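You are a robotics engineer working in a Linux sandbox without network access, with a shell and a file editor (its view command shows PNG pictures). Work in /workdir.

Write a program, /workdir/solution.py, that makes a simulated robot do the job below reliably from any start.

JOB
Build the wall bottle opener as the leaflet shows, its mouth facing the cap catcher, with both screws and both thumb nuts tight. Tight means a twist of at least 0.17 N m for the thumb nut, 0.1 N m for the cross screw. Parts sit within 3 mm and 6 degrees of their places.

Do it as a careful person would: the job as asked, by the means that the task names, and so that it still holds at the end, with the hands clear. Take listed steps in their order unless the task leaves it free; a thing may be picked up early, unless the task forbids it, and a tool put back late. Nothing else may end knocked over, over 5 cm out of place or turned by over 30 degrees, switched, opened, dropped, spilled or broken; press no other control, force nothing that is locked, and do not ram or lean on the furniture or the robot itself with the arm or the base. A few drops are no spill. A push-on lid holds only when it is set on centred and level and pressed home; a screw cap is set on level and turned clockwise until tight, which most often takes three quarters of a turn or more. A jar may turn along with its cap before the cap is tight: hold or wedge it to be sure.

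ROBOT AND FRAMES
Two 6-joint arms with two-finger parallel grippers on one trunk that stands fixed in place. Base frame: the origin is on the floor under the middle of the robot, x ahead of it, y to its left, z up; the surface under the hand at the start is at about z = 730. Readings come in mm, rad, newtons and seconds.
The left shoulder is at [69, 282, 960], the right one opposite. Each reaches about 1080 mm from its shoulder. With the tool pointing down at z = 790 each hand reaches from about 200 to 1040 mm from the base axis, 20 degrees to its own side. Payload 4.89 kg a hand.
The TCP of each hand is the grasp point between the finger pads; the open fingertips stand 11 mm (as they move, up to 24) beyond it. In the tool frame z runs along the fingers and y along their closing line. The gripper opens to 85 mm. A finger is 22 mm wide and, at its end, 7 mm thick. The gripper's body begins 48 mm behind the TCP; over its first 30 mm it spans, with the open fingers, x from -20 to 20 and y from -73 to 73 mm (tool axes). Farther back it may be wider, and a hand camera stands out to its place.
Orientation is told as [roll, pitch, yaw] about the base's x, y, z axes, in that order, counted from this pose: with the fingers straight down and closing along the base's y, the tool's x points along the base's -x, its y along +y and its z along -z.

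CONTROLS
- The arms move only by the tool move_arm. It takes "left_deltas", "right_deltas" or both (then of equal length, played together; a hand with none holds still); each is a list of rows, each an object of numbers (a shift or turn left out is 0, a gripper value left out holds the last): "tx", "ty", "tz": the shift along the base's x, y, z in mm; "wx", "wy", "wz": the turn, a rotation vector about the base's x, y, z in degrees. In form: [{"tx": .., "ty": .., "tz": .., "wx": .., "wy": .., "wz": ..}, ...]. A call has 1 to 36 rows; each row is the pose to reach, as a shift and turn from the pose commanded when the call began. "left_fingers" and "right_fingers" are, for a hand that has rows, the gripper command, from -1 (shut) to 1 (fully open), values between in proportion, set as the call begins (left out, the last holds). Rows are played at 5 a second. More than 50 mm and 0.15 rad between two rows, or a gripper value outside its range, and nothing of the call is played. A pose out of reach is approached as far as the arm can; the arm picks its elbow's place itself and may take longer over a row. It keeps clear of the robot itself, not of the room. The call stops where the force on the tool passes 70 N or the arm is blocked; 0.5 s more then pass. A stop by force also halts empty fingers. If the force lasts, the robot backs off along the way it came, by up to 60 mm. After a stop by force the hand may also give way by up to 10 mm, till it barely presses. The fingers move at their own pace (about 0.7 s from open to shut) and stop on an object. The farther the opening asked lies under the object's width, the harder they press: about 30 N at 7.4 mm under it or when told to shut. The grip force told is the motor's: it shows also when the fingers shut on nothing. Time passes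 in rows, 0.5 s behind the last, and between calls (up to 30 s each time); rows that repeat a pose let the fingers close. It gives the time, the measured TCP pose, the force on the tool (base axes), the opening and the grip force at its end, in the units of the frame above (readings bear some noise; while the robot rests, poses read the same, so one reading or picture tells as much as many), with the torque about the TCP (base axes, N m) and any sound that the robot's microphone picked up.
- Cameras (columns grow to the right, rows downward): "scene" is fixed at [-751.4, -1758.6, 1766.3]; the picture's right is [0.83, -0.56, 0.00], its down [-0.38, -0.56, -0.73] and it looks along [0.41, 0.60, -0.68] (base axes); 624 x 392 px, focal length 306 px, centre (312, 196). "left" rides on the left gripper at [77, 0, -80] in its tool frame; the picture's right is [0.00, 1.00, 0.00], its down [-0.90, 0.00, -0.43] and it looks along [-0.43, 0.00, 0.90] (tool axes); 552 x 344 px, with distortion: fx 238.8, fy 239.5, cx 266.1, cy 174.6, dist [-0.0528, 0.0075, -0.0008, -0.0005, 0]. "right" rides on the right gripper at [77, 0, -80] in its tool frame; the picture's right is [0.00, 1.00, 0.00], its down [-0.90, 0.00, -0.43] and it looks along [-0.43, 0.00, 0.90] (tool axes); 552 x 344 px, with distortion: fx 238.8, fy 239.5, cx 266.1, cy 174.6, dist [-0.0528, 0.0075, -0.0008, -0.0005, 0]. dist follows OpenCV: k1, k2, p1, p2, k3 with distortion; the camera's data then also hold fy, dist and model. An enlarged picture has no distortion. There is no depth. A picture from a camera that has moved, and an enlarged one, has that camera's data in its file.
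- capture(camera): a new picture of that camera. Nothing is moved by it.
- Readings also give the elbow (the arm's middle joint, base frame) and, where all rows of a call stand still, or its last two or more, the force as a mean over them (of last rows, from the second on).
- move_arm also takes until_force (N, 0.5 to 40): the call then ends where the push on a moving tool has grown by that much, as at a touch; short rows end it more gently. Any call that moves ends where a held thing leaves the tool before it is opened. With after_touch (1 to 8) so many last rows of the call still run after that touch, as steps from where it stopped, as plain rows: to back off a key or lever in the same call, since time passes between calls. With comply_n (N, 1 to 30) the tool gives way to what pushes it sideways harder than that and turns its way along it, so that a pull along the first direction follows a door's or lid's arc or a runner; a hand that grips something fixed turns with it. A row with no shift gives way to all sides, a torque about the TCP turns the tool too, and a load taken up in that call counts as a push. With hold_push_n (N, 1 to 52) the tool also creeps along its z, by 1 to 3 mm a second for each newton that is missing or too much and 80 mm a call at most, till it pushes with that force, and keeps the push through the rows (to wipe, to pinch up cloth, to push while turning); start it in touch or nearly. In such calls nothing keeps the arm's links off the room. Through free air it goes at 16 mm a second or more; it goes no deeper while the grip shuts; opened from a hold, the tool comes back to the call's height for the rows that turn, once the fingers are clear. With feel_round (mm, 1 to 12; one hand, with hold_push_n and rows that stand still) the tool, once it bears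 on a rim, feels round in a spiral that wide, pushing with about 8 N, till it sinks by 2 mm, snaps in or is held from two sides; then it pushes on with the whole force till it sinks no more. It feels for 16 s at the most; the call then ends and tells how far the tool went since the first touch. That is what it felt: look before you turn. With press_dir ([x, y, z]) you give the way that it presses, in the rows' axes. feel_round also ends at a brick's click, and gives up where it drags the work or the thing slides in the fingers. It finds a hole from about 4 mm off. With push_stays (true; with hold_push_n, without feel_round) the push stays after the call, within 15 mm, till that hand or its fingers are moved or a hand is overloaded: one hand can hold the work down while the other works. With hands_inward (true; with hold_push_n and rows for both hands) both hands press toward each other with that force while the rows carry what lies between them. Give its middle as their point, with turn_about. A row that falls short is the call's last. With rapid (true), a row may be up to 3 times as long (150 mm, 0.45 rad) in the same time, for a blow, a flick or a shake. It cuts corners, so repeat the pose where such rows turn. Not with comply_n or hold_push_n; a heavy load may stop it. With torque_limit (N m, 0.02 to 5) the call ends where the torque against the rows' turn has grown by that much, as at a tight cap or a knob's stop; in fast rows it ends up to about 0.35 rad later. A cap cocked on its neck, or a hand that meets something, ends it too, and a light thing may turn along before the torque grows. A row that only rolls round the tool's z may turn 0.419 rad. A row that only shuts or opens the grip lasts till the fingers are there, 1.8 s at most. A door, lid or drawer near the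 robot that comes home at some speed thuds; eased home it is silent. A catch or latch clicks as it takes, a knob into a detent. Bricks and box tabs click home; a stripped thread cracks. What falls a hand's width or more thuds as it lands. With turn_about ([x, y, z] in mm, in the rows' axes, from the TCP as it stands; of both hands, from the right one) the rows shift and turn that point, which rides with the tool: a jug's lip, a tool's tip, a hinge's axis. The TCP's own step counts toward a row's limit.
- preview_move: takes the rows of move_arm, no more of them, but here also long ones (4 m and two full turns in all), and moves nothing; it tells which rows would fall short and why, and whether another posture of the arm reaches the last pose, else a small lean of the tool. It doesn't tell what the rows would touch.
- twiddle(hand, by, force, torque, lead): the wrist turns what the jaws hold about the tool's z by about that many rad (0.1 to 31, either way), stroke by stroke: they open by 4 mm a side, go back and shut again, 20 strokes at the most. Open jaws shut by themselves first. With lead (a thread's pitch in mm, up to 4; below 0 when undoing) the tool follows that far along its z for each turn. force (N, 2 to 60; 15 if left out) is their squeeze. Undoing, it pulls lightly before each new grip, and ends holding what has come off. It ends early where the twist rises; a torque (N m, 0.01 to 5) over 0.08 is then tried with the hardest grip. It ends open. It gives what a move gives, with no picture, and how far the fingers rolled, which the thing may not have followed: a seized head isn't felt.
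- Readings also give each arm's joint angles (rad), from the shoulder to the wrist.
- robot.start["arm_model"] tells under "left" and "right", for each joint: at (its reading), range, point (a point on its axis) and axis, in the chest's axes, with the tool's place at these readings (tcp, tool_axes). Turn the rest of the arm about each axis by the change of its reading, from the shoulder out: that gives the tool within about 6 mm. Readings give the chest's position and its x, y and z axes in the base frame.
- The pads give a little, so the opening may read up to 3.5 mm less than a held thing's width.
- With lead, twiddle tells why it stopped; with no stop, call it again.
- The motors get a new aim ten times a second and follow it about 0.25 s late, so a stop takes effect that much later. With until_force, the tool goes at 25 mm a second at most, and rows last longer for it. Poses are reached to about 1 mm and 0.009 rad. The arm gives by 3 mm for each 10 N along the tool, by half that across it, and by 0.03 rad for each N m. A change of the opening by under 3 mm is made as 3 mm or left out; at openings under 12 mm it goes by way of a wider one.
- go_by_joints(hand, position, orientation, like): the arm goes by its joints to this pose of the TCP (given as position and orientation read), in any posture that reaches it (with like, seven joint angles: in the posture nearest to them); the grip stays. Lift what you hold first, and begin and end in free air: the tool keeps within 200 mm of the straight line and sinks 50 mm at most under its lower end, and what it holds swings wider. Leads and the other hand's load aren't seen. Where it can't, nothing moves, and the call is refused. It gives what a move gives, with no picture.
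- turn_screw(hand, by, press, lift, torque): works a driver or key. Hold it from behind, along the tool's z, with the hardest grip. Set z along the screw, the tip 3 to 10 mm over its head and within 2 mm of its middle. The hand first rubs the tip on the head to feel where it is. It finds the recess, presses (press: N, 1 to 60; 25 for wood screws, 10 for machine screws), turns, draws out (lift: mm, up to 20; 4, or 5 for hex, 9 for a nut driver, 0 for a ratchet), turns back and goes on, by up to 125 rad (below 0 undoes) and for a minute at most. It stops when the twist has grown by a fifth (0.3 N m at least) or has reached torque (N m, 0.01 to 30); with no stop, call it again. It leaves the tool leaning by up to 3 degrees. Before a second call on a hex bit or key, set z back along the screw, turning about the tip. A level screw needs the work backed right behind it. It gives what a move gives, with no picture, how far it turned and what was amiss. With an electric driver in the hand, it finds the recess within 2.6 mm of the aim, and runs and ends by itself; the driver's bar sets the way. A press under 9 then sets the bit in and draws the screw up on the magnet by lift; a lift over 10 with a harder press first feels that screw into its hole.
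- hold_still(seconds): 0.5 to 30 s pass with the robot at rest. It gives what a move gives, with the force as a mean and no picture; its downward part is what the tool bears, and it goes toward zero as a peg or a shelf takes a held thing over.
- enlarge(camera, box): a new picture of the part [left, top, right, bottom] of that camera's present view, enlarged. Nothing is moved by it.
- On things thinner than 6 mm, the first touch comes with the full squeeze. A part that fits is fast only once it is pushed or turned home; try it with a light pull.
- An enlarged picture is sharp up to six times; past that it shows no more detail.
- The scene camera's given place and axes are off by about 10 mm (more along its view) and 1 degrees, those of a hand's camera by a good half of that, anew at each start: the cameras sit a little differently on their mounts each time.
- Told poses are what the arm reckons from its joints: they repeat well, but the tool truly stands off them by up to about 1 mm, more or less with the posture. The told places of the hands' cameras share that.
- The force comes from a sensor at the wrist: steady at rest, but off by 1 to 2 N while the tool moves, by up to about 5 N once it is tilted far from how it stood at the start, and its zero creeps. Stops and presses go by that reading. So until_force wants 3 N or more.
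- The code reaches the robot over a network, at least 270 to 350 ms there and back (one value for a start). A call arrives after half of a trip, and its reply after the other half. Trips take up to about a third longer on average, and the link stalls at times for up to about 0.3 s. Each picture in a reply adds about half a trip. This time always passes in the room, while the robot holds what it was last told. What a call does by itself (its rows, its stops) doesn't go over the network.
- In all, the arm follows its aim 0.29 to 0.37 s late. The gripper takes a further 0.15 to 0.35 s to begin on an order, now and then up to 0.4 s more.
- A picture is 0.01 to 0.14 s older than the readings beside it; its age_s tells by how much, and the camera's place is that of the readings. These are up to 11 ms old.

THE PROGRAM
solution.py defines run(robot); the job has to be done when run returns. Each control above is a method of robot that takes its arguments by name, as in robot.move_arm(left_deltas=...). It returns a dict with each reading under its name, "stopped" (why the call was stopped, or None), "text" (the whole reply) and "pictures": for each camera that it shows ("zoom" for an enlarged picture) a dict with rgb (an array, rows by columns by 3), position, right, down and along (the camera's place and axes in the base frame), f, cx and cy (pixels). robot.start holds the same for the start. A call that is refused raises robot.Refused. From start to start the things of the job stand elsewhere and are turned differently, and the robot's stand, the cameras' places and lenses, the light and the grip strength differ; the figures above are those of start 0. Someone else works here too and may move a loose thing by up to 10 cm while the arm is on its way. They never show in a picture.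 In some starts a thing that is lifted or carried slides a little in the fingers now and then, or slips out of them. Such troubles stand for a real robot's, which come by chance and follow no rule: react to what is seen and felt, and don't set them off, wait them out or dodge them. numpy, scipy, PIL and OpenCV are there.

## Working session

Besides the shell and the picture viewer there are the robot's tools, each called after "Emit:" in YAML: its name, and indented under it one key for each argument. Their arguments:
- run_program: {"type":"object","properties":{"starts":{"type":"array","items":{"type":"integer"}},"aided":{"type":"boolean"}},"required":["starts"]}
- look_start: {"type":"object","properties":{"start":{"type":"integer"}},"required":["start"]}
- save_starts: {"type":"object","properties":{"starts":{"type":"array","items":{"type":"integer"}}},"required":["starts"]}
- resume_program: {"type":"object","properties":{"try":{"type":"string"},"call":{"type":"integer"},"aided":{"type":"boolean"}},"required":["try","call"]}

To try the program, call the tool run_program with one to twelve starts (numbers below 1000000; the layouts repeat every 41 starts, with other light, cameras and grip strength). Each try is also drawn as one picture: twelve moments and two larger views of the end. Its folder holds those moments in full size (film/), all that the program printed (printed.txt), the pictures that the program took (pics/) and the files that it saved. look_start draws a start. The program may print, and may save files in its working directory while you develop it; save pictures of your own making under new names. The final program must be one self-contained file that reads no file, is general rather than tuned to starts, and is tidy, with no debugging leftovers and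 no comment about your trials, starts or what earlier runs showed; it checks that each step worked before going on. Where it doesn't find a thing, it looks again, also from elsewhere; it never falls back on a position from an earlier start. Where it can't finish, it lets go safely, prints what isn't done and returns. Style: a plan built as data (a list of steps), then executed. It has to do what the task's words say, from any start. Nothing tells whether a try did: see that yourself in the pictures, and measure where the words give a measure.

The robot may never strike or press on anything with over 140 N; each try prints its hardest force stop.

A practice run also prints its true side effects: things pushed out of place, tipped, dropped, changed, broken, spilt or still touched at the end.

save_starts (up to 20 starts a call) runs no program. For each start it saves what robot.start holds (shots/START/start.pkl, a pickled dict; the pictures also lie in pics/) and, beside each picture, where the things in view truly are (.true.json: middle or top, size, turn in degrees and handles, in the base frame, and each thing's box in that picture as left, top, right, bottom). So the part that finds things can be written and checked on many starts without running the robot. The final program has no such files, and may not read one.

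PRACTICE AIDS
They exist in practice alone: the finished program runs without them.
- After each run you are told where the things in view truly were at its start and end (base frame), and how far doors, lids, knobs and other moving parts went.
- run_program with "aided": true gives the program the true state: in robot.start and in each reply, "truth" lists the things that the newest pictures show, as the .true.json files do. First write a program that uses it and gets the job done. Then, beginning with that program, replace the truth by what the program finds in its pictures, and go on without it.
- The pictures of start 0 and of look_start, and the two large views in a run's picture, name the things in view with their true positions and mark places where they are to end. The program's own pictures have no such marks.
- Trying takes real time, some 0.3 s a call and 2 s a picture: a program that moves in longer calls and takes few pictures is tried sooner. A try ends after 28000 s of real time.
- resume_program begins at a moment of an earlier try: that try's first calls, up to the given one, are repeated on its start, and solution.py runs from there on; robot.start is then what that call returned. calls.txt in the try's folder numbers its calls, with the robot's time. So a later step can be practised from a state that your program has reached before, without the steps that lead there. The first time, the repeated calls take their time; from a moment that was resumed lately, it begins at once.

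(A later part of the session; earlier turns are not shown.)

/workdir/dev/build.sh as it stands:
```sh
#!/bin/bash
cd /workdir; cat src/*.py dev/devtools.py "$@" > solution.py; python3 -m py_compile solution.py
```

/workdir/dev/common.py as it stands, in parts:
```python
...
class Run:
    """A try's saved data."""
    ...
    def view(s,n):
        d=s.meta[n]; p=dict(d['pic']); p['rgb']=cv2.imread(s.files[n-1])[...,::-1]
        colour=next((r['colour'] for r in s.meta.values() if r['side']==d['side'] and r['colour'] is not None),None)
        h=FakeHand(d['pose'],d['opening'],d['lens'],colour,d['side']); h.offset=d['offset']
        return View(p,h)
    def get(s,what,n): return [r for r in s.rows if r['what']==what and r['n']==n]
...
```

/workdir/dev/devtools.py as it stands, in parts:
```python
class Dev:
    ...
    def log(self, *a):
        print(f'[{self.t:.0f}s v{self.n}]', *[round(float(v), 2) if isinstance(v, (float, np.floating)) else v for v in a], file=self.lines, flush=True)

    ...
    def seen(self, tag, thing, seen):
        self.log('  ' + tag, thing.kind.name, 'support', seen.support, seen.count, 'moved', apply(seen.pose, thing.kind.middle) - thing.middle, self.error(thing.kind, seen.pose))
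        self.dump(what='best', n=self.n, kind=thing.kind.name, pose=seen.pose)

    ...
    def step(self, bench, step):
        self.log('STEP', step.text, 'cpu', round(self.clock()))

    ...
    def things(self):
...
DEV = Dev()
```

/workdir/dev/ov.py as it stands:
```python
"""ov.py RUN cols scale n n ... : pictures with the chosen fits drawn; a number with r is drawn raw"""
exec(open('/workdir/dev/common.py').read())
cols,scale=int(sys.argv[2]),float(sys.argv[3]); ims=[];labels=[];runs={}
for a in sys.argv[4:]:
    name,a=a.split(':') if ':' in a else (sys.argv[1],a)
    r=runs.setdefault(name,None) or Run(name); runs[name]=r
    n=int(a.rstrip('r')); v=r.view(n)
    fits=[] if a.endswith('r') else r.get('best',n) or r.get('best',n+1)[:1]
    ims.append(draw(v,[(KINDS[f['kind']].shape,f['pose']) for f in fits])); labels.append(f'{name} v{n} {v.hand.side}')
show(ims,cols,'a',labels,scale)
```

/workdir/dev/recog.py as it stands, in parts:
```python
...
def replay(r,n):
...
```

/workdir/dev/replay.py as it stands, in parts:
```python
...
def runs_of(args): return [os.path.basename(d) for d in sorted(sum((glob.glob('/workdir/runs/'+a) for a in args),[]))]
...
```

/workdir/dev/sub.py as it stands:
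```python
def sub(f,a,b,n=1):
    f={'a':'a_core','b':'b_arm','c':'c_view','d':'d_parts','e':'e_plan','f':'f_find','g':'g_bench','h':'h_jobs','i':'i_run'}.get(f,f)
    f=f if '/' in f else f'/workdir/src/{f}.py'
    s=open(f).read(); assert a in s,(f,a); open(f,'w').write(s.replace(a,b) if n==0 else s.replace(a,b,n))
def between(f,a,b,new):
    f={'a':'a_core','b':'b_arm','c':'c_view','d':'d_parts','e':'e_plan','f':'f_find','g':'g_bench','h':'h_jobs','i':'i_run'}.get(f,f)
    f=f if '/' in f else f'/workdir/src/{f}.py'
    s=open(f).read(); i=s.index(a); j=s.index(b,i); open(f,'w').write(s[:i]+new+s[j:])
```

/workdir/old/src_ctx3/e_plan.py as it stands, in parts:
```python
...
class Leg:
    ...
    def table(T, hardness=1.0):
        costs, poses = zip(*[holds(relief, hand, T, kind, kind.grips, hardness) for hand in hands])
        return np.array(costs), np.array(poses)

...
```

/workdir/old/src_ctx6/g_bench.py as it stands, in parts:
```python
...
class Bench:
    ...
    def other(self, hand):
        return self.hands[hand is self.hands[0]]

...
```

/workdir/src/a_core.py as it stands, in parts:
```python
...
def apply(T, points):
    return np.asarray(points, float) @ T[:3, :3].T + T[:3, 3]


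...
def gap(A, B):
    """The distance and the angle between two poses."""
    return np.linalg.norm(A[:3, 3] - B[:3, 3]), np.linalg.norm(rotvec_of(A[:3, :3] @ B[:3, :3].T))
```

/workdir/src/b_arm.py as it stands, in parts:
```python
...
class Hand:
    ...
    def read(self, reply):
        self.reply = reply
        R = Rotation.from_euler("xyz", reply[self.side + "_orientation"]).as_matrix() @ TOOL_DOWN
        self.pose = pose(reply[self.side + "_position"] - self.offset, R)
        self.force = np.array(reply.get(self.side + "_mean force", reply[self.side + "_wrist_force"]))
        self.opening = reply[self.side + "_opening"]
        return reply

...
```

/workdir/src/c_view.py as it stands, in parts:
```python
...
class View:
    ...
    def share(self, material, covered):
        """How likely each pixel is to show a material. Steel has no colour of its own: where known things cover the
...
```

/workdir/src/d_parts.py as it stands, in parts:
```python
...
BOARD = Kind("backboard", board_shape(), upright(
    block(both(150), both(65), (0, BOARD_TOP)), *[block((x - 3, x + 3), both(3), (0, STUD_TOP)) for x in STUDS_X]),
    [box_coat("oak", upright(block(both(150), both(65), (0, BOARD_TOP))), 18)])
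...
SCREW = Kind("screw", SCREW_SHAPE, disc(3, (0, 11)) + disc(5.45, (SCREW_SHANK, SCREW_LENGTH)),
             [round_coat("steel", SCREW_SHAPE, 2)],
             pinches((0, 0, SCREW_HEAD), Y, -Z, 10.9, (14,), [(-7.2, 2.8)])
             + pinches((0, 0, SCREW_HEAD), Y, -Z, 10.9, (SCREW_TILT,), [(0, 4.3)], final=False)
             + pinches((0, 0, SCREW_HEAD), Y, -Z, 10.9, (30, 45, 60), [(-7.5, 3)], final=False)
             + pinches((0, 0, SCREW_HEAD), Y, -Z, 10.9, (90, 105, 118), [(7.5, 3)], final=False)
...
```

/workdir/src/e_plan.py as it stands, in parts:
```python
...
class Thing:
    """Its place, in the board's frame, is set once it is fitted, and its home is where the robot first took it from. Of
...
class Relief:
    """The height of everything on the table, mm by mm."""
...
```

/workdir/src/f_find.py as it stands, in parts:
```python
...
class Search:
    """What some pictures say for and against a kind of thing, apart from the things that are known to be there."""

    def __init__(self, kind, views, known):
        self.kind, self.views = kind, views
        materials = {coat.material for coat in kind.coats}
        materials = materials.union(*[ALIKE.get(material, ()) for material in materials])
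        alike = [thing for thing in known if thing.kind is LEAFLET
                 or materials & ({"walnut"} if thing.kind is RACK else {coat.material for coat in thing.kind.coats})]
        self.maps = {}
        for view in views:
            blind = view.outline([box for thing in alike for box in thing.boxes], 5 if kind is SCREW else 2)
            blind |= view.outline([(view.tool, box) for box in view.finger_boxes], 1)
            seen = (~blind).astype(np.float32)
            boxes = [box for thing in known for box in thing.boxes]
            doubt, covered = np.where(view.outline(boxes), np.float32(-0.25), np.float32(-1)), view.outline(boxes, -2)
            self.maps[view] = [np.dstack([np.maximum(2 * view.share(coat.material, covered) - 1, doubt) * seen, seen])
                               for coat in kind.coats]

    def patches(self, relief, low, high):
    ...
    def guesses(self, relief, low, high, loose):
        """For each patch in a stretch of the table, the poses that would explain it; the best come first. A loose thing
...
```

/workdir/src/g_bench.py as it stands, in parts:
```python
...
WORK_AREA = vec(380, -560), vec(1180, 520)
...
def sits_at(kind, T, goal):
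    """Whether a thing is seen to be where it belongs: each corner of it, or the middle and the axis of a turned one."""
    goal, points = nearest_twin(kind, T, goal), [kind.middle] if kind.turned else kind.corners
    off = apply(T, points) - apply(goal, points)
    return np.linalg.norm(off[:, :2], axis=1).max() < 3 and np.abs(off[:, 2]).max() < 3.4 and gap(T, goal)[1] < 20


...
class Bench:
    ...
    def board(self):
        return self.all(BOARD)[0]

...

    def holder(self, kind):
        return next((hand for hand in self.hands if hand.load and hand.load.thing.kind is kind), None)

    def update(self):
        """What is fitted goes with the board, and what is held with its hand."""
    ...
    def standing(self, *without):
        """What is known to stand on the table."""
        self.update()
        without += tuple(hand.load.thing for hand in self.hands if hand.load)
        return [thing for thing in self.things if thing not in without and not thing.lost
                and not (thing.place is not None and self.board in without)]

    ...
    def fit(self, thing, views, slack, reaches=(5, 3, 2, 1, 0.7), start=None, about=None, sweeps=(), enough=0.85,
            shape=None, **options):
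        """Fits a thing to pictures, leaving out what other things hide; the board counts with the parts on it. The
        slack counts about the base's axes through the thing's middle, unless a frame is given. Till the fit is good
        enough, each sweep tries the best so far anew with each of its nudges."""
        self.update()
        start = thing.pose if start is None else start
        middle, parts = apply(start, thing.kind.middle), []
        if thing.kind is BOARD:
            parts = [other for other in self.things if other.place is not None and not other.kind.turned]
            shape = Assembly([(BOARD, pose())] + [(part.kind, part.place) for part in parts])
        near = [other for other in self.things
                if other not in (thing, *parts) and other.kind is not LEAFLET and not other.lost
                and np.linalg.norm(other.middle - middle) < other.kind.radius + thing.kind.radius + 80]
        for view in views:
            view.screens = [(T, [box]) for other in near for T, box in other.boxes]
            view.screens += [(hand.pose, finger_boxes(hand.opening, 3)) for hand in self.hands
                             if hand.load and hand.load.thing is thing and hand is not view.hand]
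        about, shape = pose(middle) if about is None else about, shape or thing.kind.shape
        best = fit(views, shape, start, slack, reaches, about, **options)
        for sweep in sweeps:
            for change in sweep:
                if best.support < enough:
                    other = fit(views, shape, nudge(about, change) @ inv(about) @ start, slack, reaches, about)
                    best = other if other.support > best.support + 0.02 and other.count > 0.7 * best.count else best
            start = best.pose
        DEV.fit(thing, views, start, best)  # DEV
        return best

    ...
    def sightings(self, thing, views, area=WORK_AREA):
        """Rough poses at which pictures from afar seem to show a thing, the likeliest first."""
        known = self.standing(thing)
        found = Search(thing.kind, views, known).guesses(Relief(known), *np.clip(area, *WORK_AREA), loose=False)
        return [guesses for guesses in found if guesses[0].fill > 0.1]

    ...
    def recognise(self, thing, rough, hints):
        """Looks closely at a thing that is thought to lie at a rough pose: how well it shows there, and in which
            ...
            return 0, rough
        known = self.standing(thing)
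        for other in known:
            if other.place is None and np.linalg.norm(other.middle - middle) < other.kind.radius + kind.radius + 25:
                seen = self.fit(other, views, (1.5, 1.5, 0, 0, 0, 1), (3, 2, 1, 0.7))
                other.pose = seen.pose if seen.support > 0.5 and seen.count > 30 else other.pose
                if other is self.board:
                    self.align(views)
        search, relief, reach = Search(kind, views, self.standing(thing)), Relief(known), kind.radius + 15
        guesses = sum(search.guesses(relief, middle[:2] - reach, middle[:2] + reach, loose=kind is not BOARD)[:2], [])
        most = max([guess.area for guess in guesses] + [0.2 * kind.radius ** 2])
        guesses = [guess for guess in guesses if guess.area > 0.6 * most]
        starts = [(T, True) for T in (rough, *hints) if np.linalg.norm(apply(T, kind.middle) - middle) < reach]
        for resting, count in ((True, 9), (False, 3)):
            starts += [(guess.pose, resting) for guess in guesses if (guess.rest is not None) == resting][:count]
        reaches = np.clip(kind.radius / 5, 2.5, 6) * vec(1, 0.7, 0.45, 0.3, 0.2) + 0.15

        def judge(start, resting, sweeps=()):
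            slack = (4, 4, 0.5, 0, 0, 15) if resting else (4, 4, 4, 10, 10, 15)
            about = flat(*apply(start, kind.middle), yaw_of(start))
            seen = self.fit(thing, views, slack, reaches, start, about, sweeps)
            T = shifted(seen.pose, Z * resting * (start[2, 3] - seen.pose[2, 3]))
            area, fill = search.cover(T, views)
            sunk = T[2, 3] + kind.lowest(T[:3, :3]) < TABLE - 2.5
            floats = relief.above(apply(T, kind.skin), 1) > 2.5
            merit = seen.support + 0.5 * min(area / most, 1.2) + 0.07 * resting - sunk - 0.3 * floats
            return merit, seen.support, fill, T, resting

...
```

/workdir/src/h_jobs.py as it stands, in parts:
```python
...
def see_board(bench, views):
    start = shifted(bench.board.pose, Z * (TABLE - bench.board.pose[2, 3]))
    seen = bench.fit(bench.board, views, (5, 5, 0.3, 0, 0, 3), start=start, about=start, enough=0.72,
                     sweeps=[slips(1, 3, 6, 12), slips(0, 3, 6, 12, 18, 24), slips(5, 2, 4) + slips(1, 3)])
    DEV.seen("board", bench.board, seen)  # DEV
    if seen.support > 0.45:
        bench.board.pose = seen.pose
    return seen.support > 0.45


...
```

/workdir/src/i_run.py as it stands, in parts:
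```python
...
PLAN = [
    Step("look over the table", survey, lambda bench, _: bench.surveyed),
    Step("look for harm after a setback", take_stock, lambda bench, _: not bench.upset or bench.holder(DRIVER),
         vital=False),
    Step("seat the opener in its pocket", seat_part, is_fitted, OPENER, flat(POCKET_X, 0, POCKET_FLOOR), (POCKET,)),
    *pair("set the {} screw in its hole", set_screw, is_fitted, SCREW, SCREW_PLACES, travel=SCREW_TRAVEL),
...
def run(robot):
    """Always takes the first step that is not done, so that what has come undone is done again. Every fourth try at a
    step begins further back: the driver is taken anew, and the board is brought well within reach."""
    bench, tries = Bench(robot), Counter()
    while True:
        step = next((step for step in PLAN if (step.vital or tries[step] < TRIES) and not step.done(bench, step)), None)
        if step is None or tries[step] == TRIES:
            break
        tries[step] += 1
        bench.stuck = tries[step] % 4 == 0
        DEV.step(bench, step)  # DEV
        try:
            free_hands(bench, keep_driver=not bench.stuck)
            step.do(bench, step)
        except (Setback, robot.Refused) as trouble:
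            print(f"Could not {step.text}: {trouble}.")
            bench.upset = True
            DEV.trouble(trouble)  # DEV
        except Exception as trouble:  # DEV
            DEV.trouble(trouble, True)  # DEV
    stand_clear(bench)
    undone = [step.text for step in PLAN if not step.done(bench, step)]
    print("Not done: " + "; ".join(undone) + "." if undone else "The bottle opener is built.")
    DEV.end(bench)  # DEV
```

```bash
cd /workdir && python3 - <<'E'
exec(open('/workdir/dev/sub.py').read())
sub('f','''    """What some pictures say for and against a kind of thing, apart from the things that are known to be there."""

    def __init__(self, kind, views, known):
        self.kind, self.views = kind, views
        materials = {coat.material for coat in kind.coats}
''','''    """What some pictures say for and against a kind of thing, apart from the things that are known to be there. The
    colours of the parts that are fitted on it count as its own."""

    def __init__(self, kind, views, known, fitted=()):
        self.kind, self.views = kind, views
        borne = {coat.material for part in fitted for coat in part.kind.coats} - {"steel"}
        materials = {coat.material for coat in kind.coats} | borne
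''')
sub('f','''            self.maps[view] = [np.dstack([np.maximum(2 * view.share(coat.material, covered) - 1, doubt) * seen, seen])
                               for coat in kind.coats]
''','''            shares = [sum(view.share(name, covered) for name in {coat.material} | borne) for coat in kind.coats]
            self.maps[view] = [np.dstack([np.maximum(2 * share - 1, doubt) * seen, seen]) for share in shares]
''')
sub('g','''        known = self.standing(thing)
        found = Search(thing.kind, views, known).guesses(Relief(known), *np.clip(area, *WORK_AREA), loose=False)
''','''        search = Search(thing.kind, views, self.standing(thing), self.parts_on(thing))
        found = search.guesses(self.relief(thing), *np.clip(area, *WORK_AREA), loose=False)
''')
sub('g','''        search, relief, reach = Search(kind, views, self.standing(thing)), Relief(known), kind.radius + 15
''','''        search = Search(kind, views, self.standing(thing), self.parts_on(thing))
        relief, reach = Relief(known), kind.radius + 15
''')
sub('g','''    def holder(self, kind):
''','''    def parts_on(self, thing):
        return [part for part in self.things if part.place is not None and thing.kind is BOARD]

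    def holder(self, kind):
''')
sub('g','''        middle, parts = apply(start, thing.kind.middle), []
        if thing.kind is BOARD:
            parts = [other for other in self.things if other.place is not None and not other.kind.turned]
            shape''','''        middle, parts = apply(start, thing.kind.middle), [part for part in self.parts_on(thing) if not part.kind.turned]
        if thing.kind is BOARD:
            shape''')
sub('g','''        """What is known to stand on the table."""
        self.update()
        without += tuple(hand.load.thing for hand in self.hands if hand.load)
        return [thing for thing in self.things if thing not in without and not thing.lost
''','''        """What is known to stand on the table. The board counts even while it is lost."""
        self.update()
        without += tuple(hand.load.thing for hand in self.hands if hand.load)
        return [thing for thing in self.things if thing not in without and (thing.kind is BOARD or not thing.lost)
''')
sub('h','''        bench.board.pose = seen.pose
    return seen.support > 0.45''','''        bench.board.pose, bench.board.lost = seen.pose, False
    return seen.support > 0.45''')
E
dev/build.sh; cat dev/replay.py; cat > dev/rboard.py <<'E'
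"""rboard.py RUNGLOB... : re-runs the board's recognise where it was poor"""
exec(open('/workdir/dev/replay.py').read())
import re
for name in runs_of(args):
    r=Run(name); log=open(r.dir+'/log.txt').read()
    old={int(m[1]):float(m[2]) for m in re.finditer(r'v(\d+)\] +recognised backboard \w+ support ([\d.]+)',log)}
    for row in r.rows:
        if row['what']=='state' and 'index' in row and 'backboard'==row['things'][row['index']][0] and (old[row['n']]<0.7 or row['n']%16==0):
            n=row['n']; b=Bench(rb); b.things=[Thing(KINDS[k],T,place,lost=lost) for k,T,place,lost in row['things']]
            views=[r.view(n-1),r.view(n)]; b.look_at=lambda *a:views; DEV.latest=r.meta[n]['truth'] or []; out={}
            DEV.recognised=lambda bench,thing,views,found,starts:out.update(found=found)
            th=b.things[row['index']]; th.pose=row['rough']; ok,T=b.recognise(th,row['rough'],())
            best=max(out['found'],key=lambda e:e[0])
            print(name,n,len(b.parts_on(th)),'old',old[n],'new',round(ok,2),'fill',round(best[2],2),'moved',np.round(gap(T,row['rough'])),np.round([f[1] for f in out['found']],2),flush=True)
E
(python3 dev/rboard.py '029_start14[0-7]' > /tmp/l1.txt 2>&1 & python3 dev/rboard.py '029_start15*' '02[678]*' > /tmp/l2.txt 2>&1; wait); cat /tmp/l1.txt /tmp/l2.txt | cut -c1-150
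```

```text
"""Helpers to rebuild the bench at a moment of a try."""
__name__='x'
import sys
args=sys.argv[1:]; sys.argv=['x']
exec(open('/workdir/dev/planall.py').read())
import re
rb=Rb(); rb.start=pickle.load(open('/workdir/shots/0/start.pkl','rb'))
DEV.log=lambda *a:None; DEV.dump=lambda **k:None
def runs_of(args): return [os.path.basename(d) for d in sorted(sum((glob.glob('/workdir/runs/'+a) for a in args),[]))]
def true_board(r,n):
    for k in (n,n-1,n+1,n-2):
        t=[t for t in (r.meta.get(k,{}).get('truth') or []) if t['name']=='oak backboard']
        if t: return flat(*t[0]['centre'][:2],TABLE,t[0]['yaw']),t[0]['tilt']
    return None,None
def bench_at(r,n):
    things,st=r.things(n); b=Bench(rb); b.things=things; b.state=st
    T,_=true_board(r,n)
    if T is not None: b.board.pose=T
    b.update(); DEV.latest=r.meta[n]['truth'] or []
    return b
def lines(name,pattern):
    L=open(f'/workdir/runs/{name}/log.txt').read().split('\n')
    for i,l in enumerate(L):
        m=re.match(r'\[\d+s v(\d+)\]\s+'+pattern,l)
        if m: yield int(m[1]),m,L[i+1],l
029_start143 148 7 old 0.23 new 0.81 fill 0.93 moved [9. 3.] [0.37 0.29 0.81 0.23 0.31 0.81]
029_start143 160 7 old 0.58 new 0.79 fill 0.95 moved [12.  2.] [0.36 0.33 0.79 0.25 0.32 0.79]
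029_start143 170 7 old 0.25 new 0.83 fill 0.95 moved [13.  3.] [0.28 0.83 0.31 0.25 0.3  0.83]
029_start144 192 7 old 0.84 new 0.84 fill 0.91 moved [1. 0.] [0.84 0.46 0.46 0.29 0.32 0.84]
029_start145 211 7 old 0.21 new 0.82 fill 0.89 moved [14.  0.] [0.3  0.45 0.26 0.25 0.27 0.82]
029_start145 223 7 old 0.18 new 0.82 fill 0.89 moved [16.  0.] [0.31 0.82 0.82 0.23 0.33 0.82]
029_start145 227 7 old 0.26 new 0.86 fill 0.91 moved [ 39. 179.] [0.23 0.86 0.3  0.52 0.34 0.85]
029_start145 266 7 old 0.23 new 0.8 fill 0.9 moved [16.  0.] [0.31 0.8  0.32 0.32 0.32 0.8 ]
029_start145 272 7 old 0.8 new 0.8 fill 0.9 moved [0. 0.] [0.8  0.26 0.21 0.8  0.27 0.8 ]
029_start145 274 7 old 0.22 new 0.79 fill 0.89 moved [16.  0.] [0.31 0.23 0.75 0.23 0.31 0.79]
029_start145 287 7 old 0.26 new 0.8 fill 0.89 moved [14.  0.] [0.29 0.25 0.42 0.79 0.3  0.8 ]
029_start145 300 7 old 0.32 new 0.86 fill 0.86 moved [17.  0.] [0.27 0.34 0.21 0.86 0.3  0.85]
029_start145 304 7 old 0.84 new 0.85 fill 0.96 moved [73.  0.] [0.25 0.85 0.24 0.84 0.32 0.85]
029_start145 318 7 old 0.28 new 0.79 fill 0.86 moved [16.  0.] [0.28 0.2  0.3  0.79 0.31 0.79]
029_start145 326 7 old 0.38 new 0.83 fill 0.89 moved [16.  0.] [0.3  0.25 0.58 0.83 0.33 0.83]
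029_start145 330 7 old 0.24 new 0.82 fill 0.97 moved [ 74. 180.] [0.23 0.82 0.24 0.16 0.28 0.82]
029_start145 353 7 old 0.23 new 0.81 fill 0.89 moved [16.  0.] [0.3  0.24 0.81 0.2  0.32 0.81]
029_start145 361 7 old 0.23 new 0.83 fill 0.85 moved [17.  0.] [0.29 0.5  0.19 0.21 0.28 0.83]
029_start145 369 7 old 0.27 new 0.8 fill 0.86 moved [17.  0.] [0.27 0.23 0.22 0.6  0.29 0.8 ]
029_start145 393 7 old 0.24 new 0.83 fill 0.9 moved [16.  0.] [0.3  0.46 0.24 0.83 0.31 0.83]
029_start145 401 7 old 0.23 new 0.8 fill 0.89 moved [16.  0.] [0.3  0.44 0.23 0.8  0.34 0.8 ]
029_start145 405 7 old 0.25 new 0.84 fill 0.89 moved [ 23. 180.] [0.29 0.55 0.26 0.19 0.32 0.84]
029_start145 423 7 old 0.22 new 0.82 fill 0.89 moved [16.  0.] [0.3  0.82 0.26 0.26 0.33 0.82]
029_start145 447 7 old 0.34 new 0.8 fill 0.9 moved [16.  0.] [0.29 0.33 0.8  0.8  0.33 0.8 ]
029_start145 455 7 old 0.23 new 0.79 fill 0.89 moved [16.  0.] [0.28 0.79 0.77 0.33 0.33 0.79]
029_start145 463 7 old 0.23 new 0.86 fill 0.87 moved [16.  0.] [0.29 0.21 0.86 0.29 0.31 0.86]
029_start146 160 7 old 0.85 new 0.85 fill 0.89 moved [6. 4.] [0.51 0.44 0.23 0.25 0.34 0.85]
029_start146 164 7 old 0.26 new 0.86 fill 0.9 moved [7. 4.] [0.35 0.28 0.81 0.22 0.33 0.86]
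029_start146 180 7 old 0.25 new 0.85 fill 0.91 moved [  4. 179.] [0.33 0.45 0.27 0.46 0.3  0.85]
029_start147 152 7 old 0.3 new 0.83 fill 0.89 moved [15.  0.] [0.19 0.83 0.2  0.43 0.26 0.83]
029_start147 160 7 old 0.79 new 0.8 fill 0.88 moved [14.  0.] [0.37 0.24 0.51 0.8  0.26 0.8 ]
029_start147 180 7 old 0.16 new 0.73 fill 0.82 moved [14.  1.] [0.35 0.27 0.35 0.21 0.73 0.28]
029_start147 188 7 old 0.17 new 0.85 fill 0.88 moved [16.  0.] [0.29 0.84 0.24 0.19 0.27 0.85]
029_start147 192 7 old 0.91 new 0.91 fill 0.94 moved [110. 180.] [0.19 0.91 0.26 0.26 0.35 0.91]
029_start147 196 7 old 0.31 new 0.74 fill 0.81 moved [13.  0.] [0.37 0.74 0.24 0.24 0.29 0.74]
029_start147 200 7 old 0.26 new 0.87 fill 0.94 moved [93.  0.] [0.24 0.28 0.42 0.28 0.33 0.87]
029_start147 214 7 old 0.54 new 0.88 fill 0.88 moved [  7. 179.] [0.2  0.21 0.36 0.18 0.27 0.88]
029_start147 220 7 old 0.44 new 0.87 fill 0.93 moved [90.  0.] [0.23 0.24 0.45 0.26 0.26 0.87]
029_start147 236 7 old 0.29 new 0.83 fill 0.87 moved [16.  0.] [0.23 0.23 0.83 0.22 0.26 0.83]
029_start147 240 7 old 0.86 new 0.85 fill 0.93 moved [ 93. 180.] [0.21 0.48 0.25 0.28 0.32 0.85]
029_start147 248 7 old 0.27 new 0.84 fill 0.88 moved [14.  0.] [0.28 0.84 0.26 0.22 0.26 0.84]
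029_start147 252 7 old 0.53 new 0.88 fill 0.93 moved [ 93. 179.] [0.23 0.33 0.52 0.26 0.32 0.88]
029_start147 286 7 old 0.25 new 0.32 fill 0.72 moved [66.  0.] [0.26 0.23 0.23 0.32 0.26 0.32]
029_start147 302 7 old 0.28 new 0.85 fill 0.88 moved [15.  0.] [0.23 0.25 0.85 0.19 0.25 0.85]
029_start147 310 7 old 0.17 new 0.74 fill 0.83 moved [14.  0.] [0.32 0.74 0.18 0.19 0.28 0.7 ]
027_start108 98 3 old 0.5 new 0.88 fill 0.62 moved [103.  82.] [0.11 0.3  0.66 0.28 0.48 0.88]
028_start132 221 7 old 0.4 new 0.61 fill 0.96 moved [47. 21.] [0.25 0.29 0.59 0.24 0.3  0.61]
028_start132 225 7 old 0.62 new 0.62 fill 0.94 moved [ 10. 179.] [0.28 0.26 0.52 0.61 0.31 0.62]
028_start132 233 7 old 0.62 new 0.62 fill 0.93 moved [8. 0.] [0.39 0.26 0.33 0.26 0.29 0.62]
028_start140 112 2 old 0.93 new 0.93 fill 0.81 moved [10.  3.] [0.39 0.58 0.4  0.35 0.41 0.93]
029_start150 160 7 old 0.86 new 0.86 fill 0.63 moved [0. 0.] [0.86 0.86 0.25 0.47 0.32 0.86]
029_start150 192 7 old 0.91 new 0.91 fill 0.62 moved [0. 0.] [0.91 0.25 0.91 0.4  0.26 0.91]
029_start150 240 7 old 0.9 new 0.9 fill 0.55 moved [0. 0.] [0.9  0.25 0.25 0.34 0.25 0.9 ]
029_start150 272 7 old 0.88 new 0.88 fill 0.63 moved [1. 0.] [0.88 0.88 0.25 0.68 0.25 0.88]
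029_start150 304 7 old 0.83 new 0.83 fill 0.64 moved [1. 0.] [0.83 0.25 0.83 0.28 0.28 0.83]
029_start150 352 7 old 0.89 new 0.89 fill 0.62 moved [0. 0.] [0.89 0.26 0.46 0.38 0.26 0.89]
029_start150 384 7 old 0.85 new 0.85 fill 0.63 moved [0. 0.] [0.85 0.85 0.28 0.28 0.28 0.85]
029_start150 416 7 old 0.88 new 0.88 fill 0.64 moved [0. 0.] [0.88 0.28 0.88 0.28 0.88]
029_start150 464 7 old 0.86 new 0.86 fill 0.64 moved [0. 0.] [0.86 0.3  0.85 0.3  0.3  0.86]
```

```bash
cd /workdir && python3 dev/ov.py 029_start144 4 0.7 48 49 68 69 70 75 78 79; python3 - <<'E'
exec(open('/workdir/dev/replay.py').read())
r=Run('029_start144')
for n in (49,53,69,74,79):
    things,st=r.things(n); T=r.get('best',n)[0]['pose']; B=things[0].pose
    L=inv(B)@T; print(n,apply(L,SCREW.middle).round(1),L[:3,2].round(2))
E
```

```text
49 [-72.6 -31.2  22.5] [-0.47 -0.02  0.88]
53 [-72.6 -31.2  22.4] [-0.47 -0.01  0.88]
69 [-74.8 -31.2  28.6] [-0.  0. -1.]
74 [-74.9 -30.9  28.6] [-0.  0. -1.]
79 [-75.  -31.1  24.1] [0. 0. 1.]
```

View /workdir/pics/a.png

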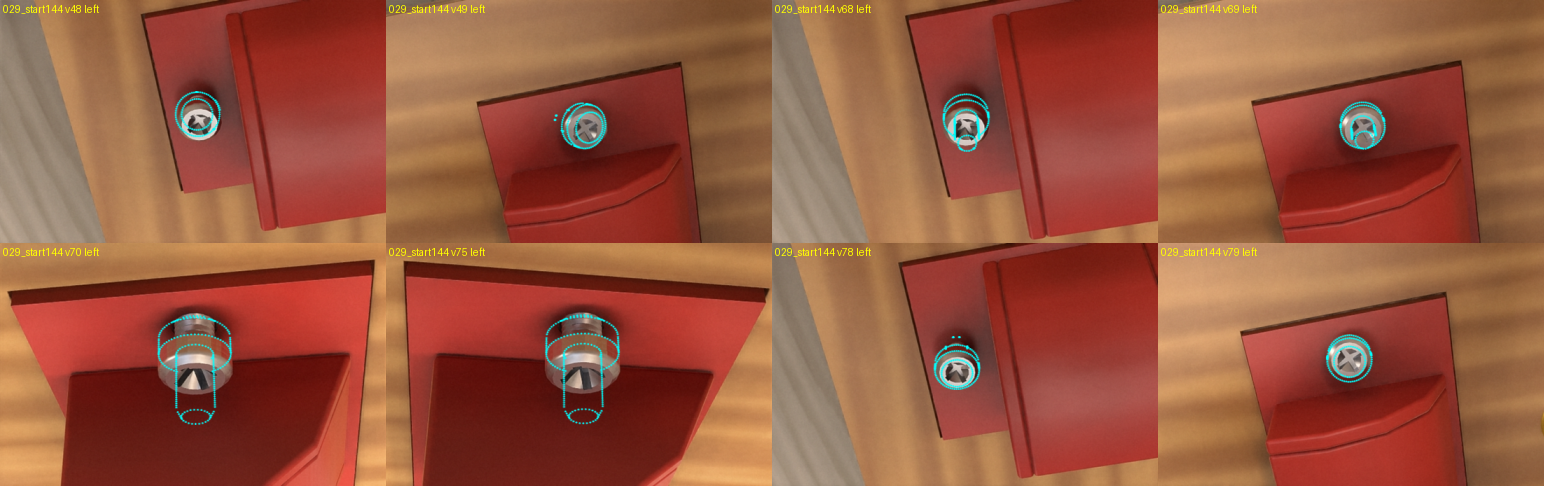

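```bash
cd /workdir && grep -n -B8 -A8 "opener is not in its place" runs/029_start142/log.txt | sed -E 's/ +/ /g' | cut -c1-200; grep -h "confirm " runs/02[89]*/log.txt | sed -E 's/\[ +/[/g; s/ +/ /g' | awk '{k=$4; for(i=4;i<=NF;i++) if($i=="support"){print k,$(i+1)}}' | sort -k1,1 -k2,2n | awk '{if($1!=p){printf "\n%s: ",$1;n=0;p=$1}; if(n++<12) printf "%s ",$2}'
```

```text
29-[147s v27] board backboard support 1.0 164 moved [ 0.05 0.47 -0.01] 
30-[147s v28] load opener support 0.78 157 slid [-0.11 0.03 0.03] [ 0.04 -0.02 -0.06] 
31-[152s v29] board backboard support 1.0 165 moved [-0.28 0.14 0.03] 
32-[152s v30] load opener support 0.8 157 slid [ 0.1 -0.05 0.07] [0. 0.25 0.1 ] 
33-[159s v31] load opener support 0.69 123 slid [-0.1 -0.08 -0.08] [ 0.2 -0.07 0.04] 
34-[159s v31] press_in opener 3.0 0 highest 1.22 at [-0.41 0.84 1.04] force [1.7 1.8 3.7]
35-[180s v33] board backboard support 0.93 800 moved [ 1.18 -0.58 0.29] 
36-[180s v33] confirm opener support 0.86 440 off [-0.71 0.13 2.58] [ 2.96 -0.63 0.08] 
37:[180s v33] SETBACK Setback('the opener is not in its place') confirm:2147 < leave:2156 < seat_part:2190
38-[180s v33] STEP look for harm after a setback cpu 34
39-[193s v35] board backboard support 0.96 1324 moved [-0.06 0.1 -0.23] 
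40-[193s v35] STEP seat the opener in its pocket cpu 34
41-[210s v37] recognised opener left support 0.92 fill 0.9 at [722. 23. 766.] scores [1.47 1.48 1.48 1.22 1.49 0.93 0.91 0.84 0.79 0.71 0.77 1.45 1.45 1.18 1.22 1.49]
42-[210s v37] STEP set the first screw in its hole cpu 37
43-[220s v39] recognised screw left support 0.66 fill 0.62 at [798. 154. 734.] scores [ 1.21 1.21 1.2 1.01 0.82 0.77 1.18 1.18 -0.09 0.68 1.21]
44-[220s v39] leg screw left grip 2 stop at [540. -7. 732.] lean 0
45-[225s v40] last look screw support 0.74 205 moved [-0.18 -0.38 0.01] 

bottom: 0.75 0.78 0.8 0.82 0.84 0.85 0.85 0.89 0.9 0.91 0.91 0.92 
opener: 0.72 0.73 0.73 0.74 0.75 0.75 0.75 0.77 0.77 0.78 0.79 0.8 
screw: 0.44 0.47 0.48 0.48 0.49 0.49 0.49 0.5 0.5 0.52 0.52 0.52 
side: 0.74 0.75 0.76 0.76 0.76 0.77 0.77 0.77 0.79 0.79 0.81 0.81 
slat: 0.82 0.87 0.87 0.88 0.88 0.89 0.9 0.9 0.9 0.9 0.91 0.92 
thumb: 0.52 0.53 0.59 0.6 0.6 0.62 0.63 0.65 0.66 0.66 0.67 0.67 
```

```bash
cd /workdir && for r in runs/02[789]*; do echo -n "${r##*/} "; grep -E "press_in opener|confirm opener" $r/log.txt | sed -E 's/\[ +/[/g; s/ +/ /g' | tail -2 | sed -E 's/.*highest/h/; s/.*confirm opener support/| c/; s/ err.*//; s/force.*//' | tr '\n' ' '; grep turn_screw $r/log.txt | grep twist | sed -E 's/\[ +/[/g; s/ +/ /g' | awk '{printf "%s ",$7}'; echo; done | cut -c1-150
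```

```text
027_start102 h 1.78 at [0.86 -1.38 1.34]  | c 0.81 466 off [-0.37 -0.54 1.01] [0.68 0.25 -0.1 ] 15.76] 16.76] 
027_start108 h 1.87 at [0.64 -1.15 0.93]  | c 0.74 434 off [-0.67 0.04 1.2 ] [-0.22 -0.85 0.15] 16.25] 13.95] 14.21] 
027_start111 h 1.09 at [-1.03 1.4 1. ]  | c 0.72 428 off [0.01 0.3 1.31] [0.19 0.37 0.02] 16.98] 18.23] 
027_start113 h 1.36 at [-1.64 1.84 0.91]  | c 0.83 414 off [-0.06 0.7 1.03] [-0.18 -0.58 -0.12] 16.53] 18.33] 
027_start115 h 1.36 at [-0.65 0.79 0.91]  | c 0.86 423 off [-0.52 -0.42 0.98] [-0.05 -0.66 0.09] 16.05] 16.27] 
027_start117 h 1.26 at [0.89 0.94 0.86]  | c 0.82 425 off [-0.84 -0.1 0.72] [0.09 -0.4 -0.01] 15.84] 16.75] 
027_start118 h 0.92 at [-0.91 1.15 0.63]  | c 0.86 465 off [0.63 0.18 1.6 ] [0.89 0.6 -0.15] 15.6 16.48] 
027_start119 h 1.86 at [-1.79 0.95 1.2 ]  | c 0.81 413 off [-0.6 -0.35 0.91] [-0.87 -0.48 0.16] 16.68] 14.69] 
027_start120 h 1.25 at [-1.4 1.2 1.02]  | c 0.64 449 off [-0.06 0.37 0.85] [0.33 -0.24 -0.1 ] 15.9 20.06] 
027_start122 h 0.73 at [1.32 -0.62 0.66]  | c 0.75 416 off [0.27 0.83 1.01] [-1.4 -0.57 -0.16] 15.4 16.1 
027_start88 h 1.28 at [1.26 1.12 0.94]  | c 0.72 421 off [-0.69 0.53 0.5 ] [-0.25 -0.54 -0.08] 16.5 16.07] 
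027_start99 h 1.99 at [-1.78 -1.61 1.56]  | c 0.8 413 off [-0.42 -0.23 1.21] [-0.27 -0.39 0.15] 14.76] 14.69] 
028_start130 h 1.82 at [0.21 0.21 1.51]  | c 0.75 425 off [0.32 0.25 1.16] [0.48 0.36 0.15]  15.66] 14.6 
028_start131 h 1.22 at [-1.32 0.75 0.93]  | c 0.81 464 off [0.21 0.25 1.15] [0.63 0.19 -0.03]  16.23] 17.01] 
028_start132 h 1.13 at [-0.01 0.07 0.91]  | c 0.75 428 off [0.52 0.17 0.93] [-0.01 0.71 -0.03]  16.26] 18.26] 
028_start133 h 1.79 at [1.18 -0.53 1.4 ]  | c 0.86 427 off [0.26 -0.08 1.38] [0.48 0.43 0.1 ]  16.43] 16.71] 
028_start134 h 1.95 at [0.89 0.85 0.23]  | c 0.8 405 off [-0.22 0.57 1.57] [-0.5 0.19 0.06]  16.76] 17.27] 
028_start135 h 1.67 at [0.85 -1.13 1.29]  | c 0.86 429 off [-0.48 0.59 1.04] [-0.86 -0.93 0.15]  17.31] 17.75] 
028_start136 h 1.46 at [-0.17 -0.9 0.81]  | c 0.79 425 off [-0.15 -0.59 1.05] [0.26 0.58 -0.17]  15.93] 15.75] 
028_start137 h 1.61 at [-1.52 1.23 1.18]  | c 0.74 427 off [-0.29 -0.07 0.86] [0.29 0.36 0.02]  17.14] 16.63] 
028_start138 h 1.92 at [1.04 -1.13 1.59]  | c 0.75 426 off [-0.62 0.29 1.1 ] [-0.13 -1.06 0.17]  16.77] 16.52] 
028_start139 h 1.91 at [0.56 1.16 0.73]  | c 0.77 418 off [-0.69 -0.09 1.29] [-0.87 -0.88 0.31]  15.79] 18.44] 
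028_start140 h 1.99 at [0.03 -0.1 1.72]  | c 0.77 391 off [0.3 0.76 1.17] [-0.16 -0.31 0.05]  15.92] 16.52] 
028_start141 h 1.0 at [0.89 1.27 0.79]  | c 0.73 416 off [-0.42 0.73 1.33] [-0.03 -0.44 -0.04]  16.72] 16.79] 
029_start132 h 1.65 at [-0.83 -0.82 1.44]  | c 0.78 429 off [-0.45 -0.56 0.93] [0.25 -0.09 0.07]  13.54] 16.3 
029_start140 h 2.27 at [-0.45 0.29 1.87]  | c 0.72 412 off [0.34 0.7 1.2 ] [-0.34 -0.28 -0.04]  16.31] 16.51] 
029_start142 h 1.22 at [-0.41 0.84 1.04]  | c 0.86 440 off [-0.71 0.13 2.58] [2.96 -0.63 0.08]  16.51] 16.4 
029_start143 h 1.72 at [-0.92 -0.82 1.34]  | c 0.81 466 off [-0.56 0.04 1.23] [0.82 -0.2 -0.02]  16.72] 16.59] 
029_start144 h 1.34 at [1.27 1.2 1.14]  | c 0.82 415 off [-0.6 0.78 1.1 ] [-0.49 -0.77 -0.1 ]  15.29] 16.78] 
029_start145 h 1.69 at [0.62 0.81 1.39]  | c 0.82 386 off [-0.69 -0.58 0.72] [0.31 -0.23 0.05]  16.86] 17.15] 
029_start146 h 0.87 at [-0.92 0.75 0.75]  | c 0.85 413 off [-0.66 -0.39 0.91] [-1.29 -0.39 0.08]  16.34] 15.49] 
029_start147 h 1.28 at [-1.46 -0.79 0.96]  | c 0.73 465 off [-0.41 -0.03 1.28] [0.86 0.01 -0.09]  20.5 16.99] 
029_start148 h 1.35 at [-1.54 -0.97 1.15]  | c 0.84 430 off [0.01 -0.66 0.9 ] [0.21 0.45 -0.03]  16.19] 17.11] 
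029_start149 
029_start150 h 1.93 at [-1.29 -0.96 1.38]  | c 0.93 430 off [-0.14 -0.59 1. ] [0.04 0.36 0. ]  18.63] 15.97] 
029_start151 h 1.54 at [1.77 -0.86 1.42]  | c 0.85 422 off [-0.68 0.58 1.06] [-0.3 -1.2 0.06]  17.05] 20.29] 
```

```bash
cd /workdir && python3 - <<'E'
exec(open('/workdir/dev/sub.py').read())
sub('g','''            merit = seen.support + 0.5 * min(area / most, 1.2) + 0.07 * resting - sunk - 0.3 * floats
''','''            hinted = kind.turned and any(sits_at(kind, T, hint) for hint in hints)
            merit = seen.support + 0.5 * min(area / most, 1.2) + 0.07 * resting + 0.15 * hinted - sunk - 0.3 * floats
''')
sub('i','''    undone = [step.text for step in PLAN if not step.done(bench, step)]
''','''    undone = [step.text for step in PLAN if step.do is not take_stock and not step.done(bench, step)]
''')
E
dev/build.sh; grep -h -A1 "alone" runs/029*/log.txt | sed -E 's/\[ +/[/g; s/ +/ /g' | grep -v '^--' | cut -c1-150 | head -70; grep -c alone runs/029*/log.txt
```

```text
[1201s v135] alone bottom panel support 0.92 59 slid [-0.19 0.07 2.67] [-0.02 -4.18 0.23] 
[1201s v136] load bottom panel support 0.81 142 slid [0.08 -0.1 1.27] [0.06 -2.36 -0.07] 
[1203s v138] alone bottom panel support 0.95 59 slid [-0.28 0.12 1.49] [0.01 -1.86 0.23] 
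[1203s v139] load bottom panel support 0.86 142 slid [-0.69 0. 1.01] [0.2 -0.01 0.03] 
[1213s v140] alone bottom panel support 0.91 57 slid [-0.1 0.05 0.2 ] [0.03 -0.29 0.03] 
[1213s v141] load bottom panel support 0.83 127 slid [-0.17 -0.09 -0.08] [0.26 0.22 0.02] 
[1220s v143] alone bottom panel support 0.95 57 slid [0.09 -0.05 0.05] [-0.01 -0.03 -0.01] 
[1220s v144] load bottom panel support 0.9 75 slid [0.18 -0.03 0.06] [-0.06 -0.11 -0. ] 
[1242s v146] alone bottom panel support 0.94 57 slid [-0.14 0.1 -0.1 ] [0.03 0.02 0.03] 
[1242s v147] load bottom panel support 0.85 110 slid [1.02 -0. -1. ] [0.14 0.16 0.07] 
[1246s v148] alone bottom panel support 1.0 59 slid [-0.27 -0.03 0.22] [0.01 -0.38 -0.04] 
[1246s v149] load bottom panel support 0.79 98 slid [-0.23 -0.02 0.17] [-0.02 -0.3 -0.03] 
[1268s v142] alone bottom panel support 0.8 95 slid [-1.23 -0.58 -5.03] [-0.82 0.07 -0.01] 
[1268s v143] load bottom panel support 0.79 183 slid [-0.34 -0.22 -0.12] [0.04 0.18 -0.01] 
[1288s v145] alone bottom panel support 0.79 92 slid [-0.54 -0.62 -6.54] [-0.66 0.4 -0.24] 
[1288s v146] load bottom panel support 0.82 198 slid [-0.94 -0.12 -0.11] [0.38 0.2 -0.13] 
[1290s v148] alone bottom panel support 0.81 101 slid [0.21 -0.56 -7.12] [-1.23 -0.46 0.1 ] 
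[1290s v149] load bottom panel support 0.75 195 slid [-0.06 0.03 0.1 ] [-0. -0. 0.01] 
[1301s v150] alone bottom panel support 0.81 98 slid [0.31 -0.44 -6.54] [-1.26 -0.28 -0.12] 
[1301s v151] load bottom panel support 0.75 183 slid [-0.11 0.14 0.36] [-0.21 -0.25 0.07] 
[1309s v153] alone bottom panel support 0.81 72 slid [1.97 -0.69 -5.98] [-0.55 2.71 -0.38] 
[1309s v154] load bottom panel support 0.82 170 slid [0.14 -0.21 -0.36] [0.23 0.33 -0.01] 
[1318s v155] alone bottom panel support 0.8 65 slid [0.24 -0. -0.18] [-0.03 0.29 0.1 ] 
[1318s v156] load bottom panel support 0.76 122 slid [-0.05 0.01 0.19] [0.11 -0.24 0.15] 
[1130s v132] alone side panel support 0.82 124 slid [1.52 -0. 2.54] [-0.01 0.97 -0.13] 
[1130s v133] load side panel support 0.86 274 slid [1.76 0.23 2.38] [-0.2 0.84 -0.36] 
[1147s v135] alone side panel support 0.84 124 slid [-0.17 -0.13 0.13] [0.09 0.13 0.19] 
[1147s v136] load side panel support 0.81 266 slid [-0.05 -0.12 -0.02] [0.07 -0.24 0.18] 
[1162s v137] alone side panel support 0.77 114 slid [-0.15 -0.06 0.08] [0.06 -0.05 -0. ] 
[1162s v138] load side panel support 0.77 206 slid [-0.06 -0.09 -0.04] [0.06 -0.11 0.03] 
[1115s v128] alone bottom panel support 0.93 22 slid [-0.09 -0.01 0.02] [-0.02 0.01 -0. ] 
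[1115s v129] load bottom panel support 0.75 129 slid [0.03 0.36 0.41] [-0.54 0.41 -0.27] 
[1120s v130] alone bottom panel support 0.8 10 slid [-0.13 0.06 0.13] [0.02 0.33 0.04] 
[1120s v131] load bottom panel support 0.78 63 slid [1.56 0.02 0.31] [0.11 0.33 -0.05] 
runs/029_start132/log.txt:6
runs/029_start140/log.txt:6
runs/029_start142/log.txt:3
runs/029_start143/log.txt:2
runs/029_start144/log.txt:0
runs/029_start145/log.txt:0
runs/029_start146/log.txt:0
runs/029_start147/log.txt:0
runs/029_start148/log.txt:0
runs/029_start149/log.txt:0
runs/029_start150/log.txt:0
runs/029_start151/log.txt:0
```

```bash
cd /workdir && python3 dev/names.py | grep -v "unused local"; for f in src/*.py; do awk 'length>120 && !/# DEV$/ {print FILENAME":"NR}' $f; done; (python3 dev/planall.py 0 17 22 > /tmp/l1.txt 2>&1 & python3 dev/planall.py 27 24 20 > /tmp/l2.txt 2>&1; wait); cat /tmp/l1.txt /tmp/l2.txt | cut -c1-260; cp -r src old/src_ctx11a
```

```text
unused globals ['SIDE_X', 'run']
unused methods []
unread attrs ['calls']
unknown attrs ['NAMES']
long lines 21
17 scr:(board0.2)(board0.0)r0*l60
```

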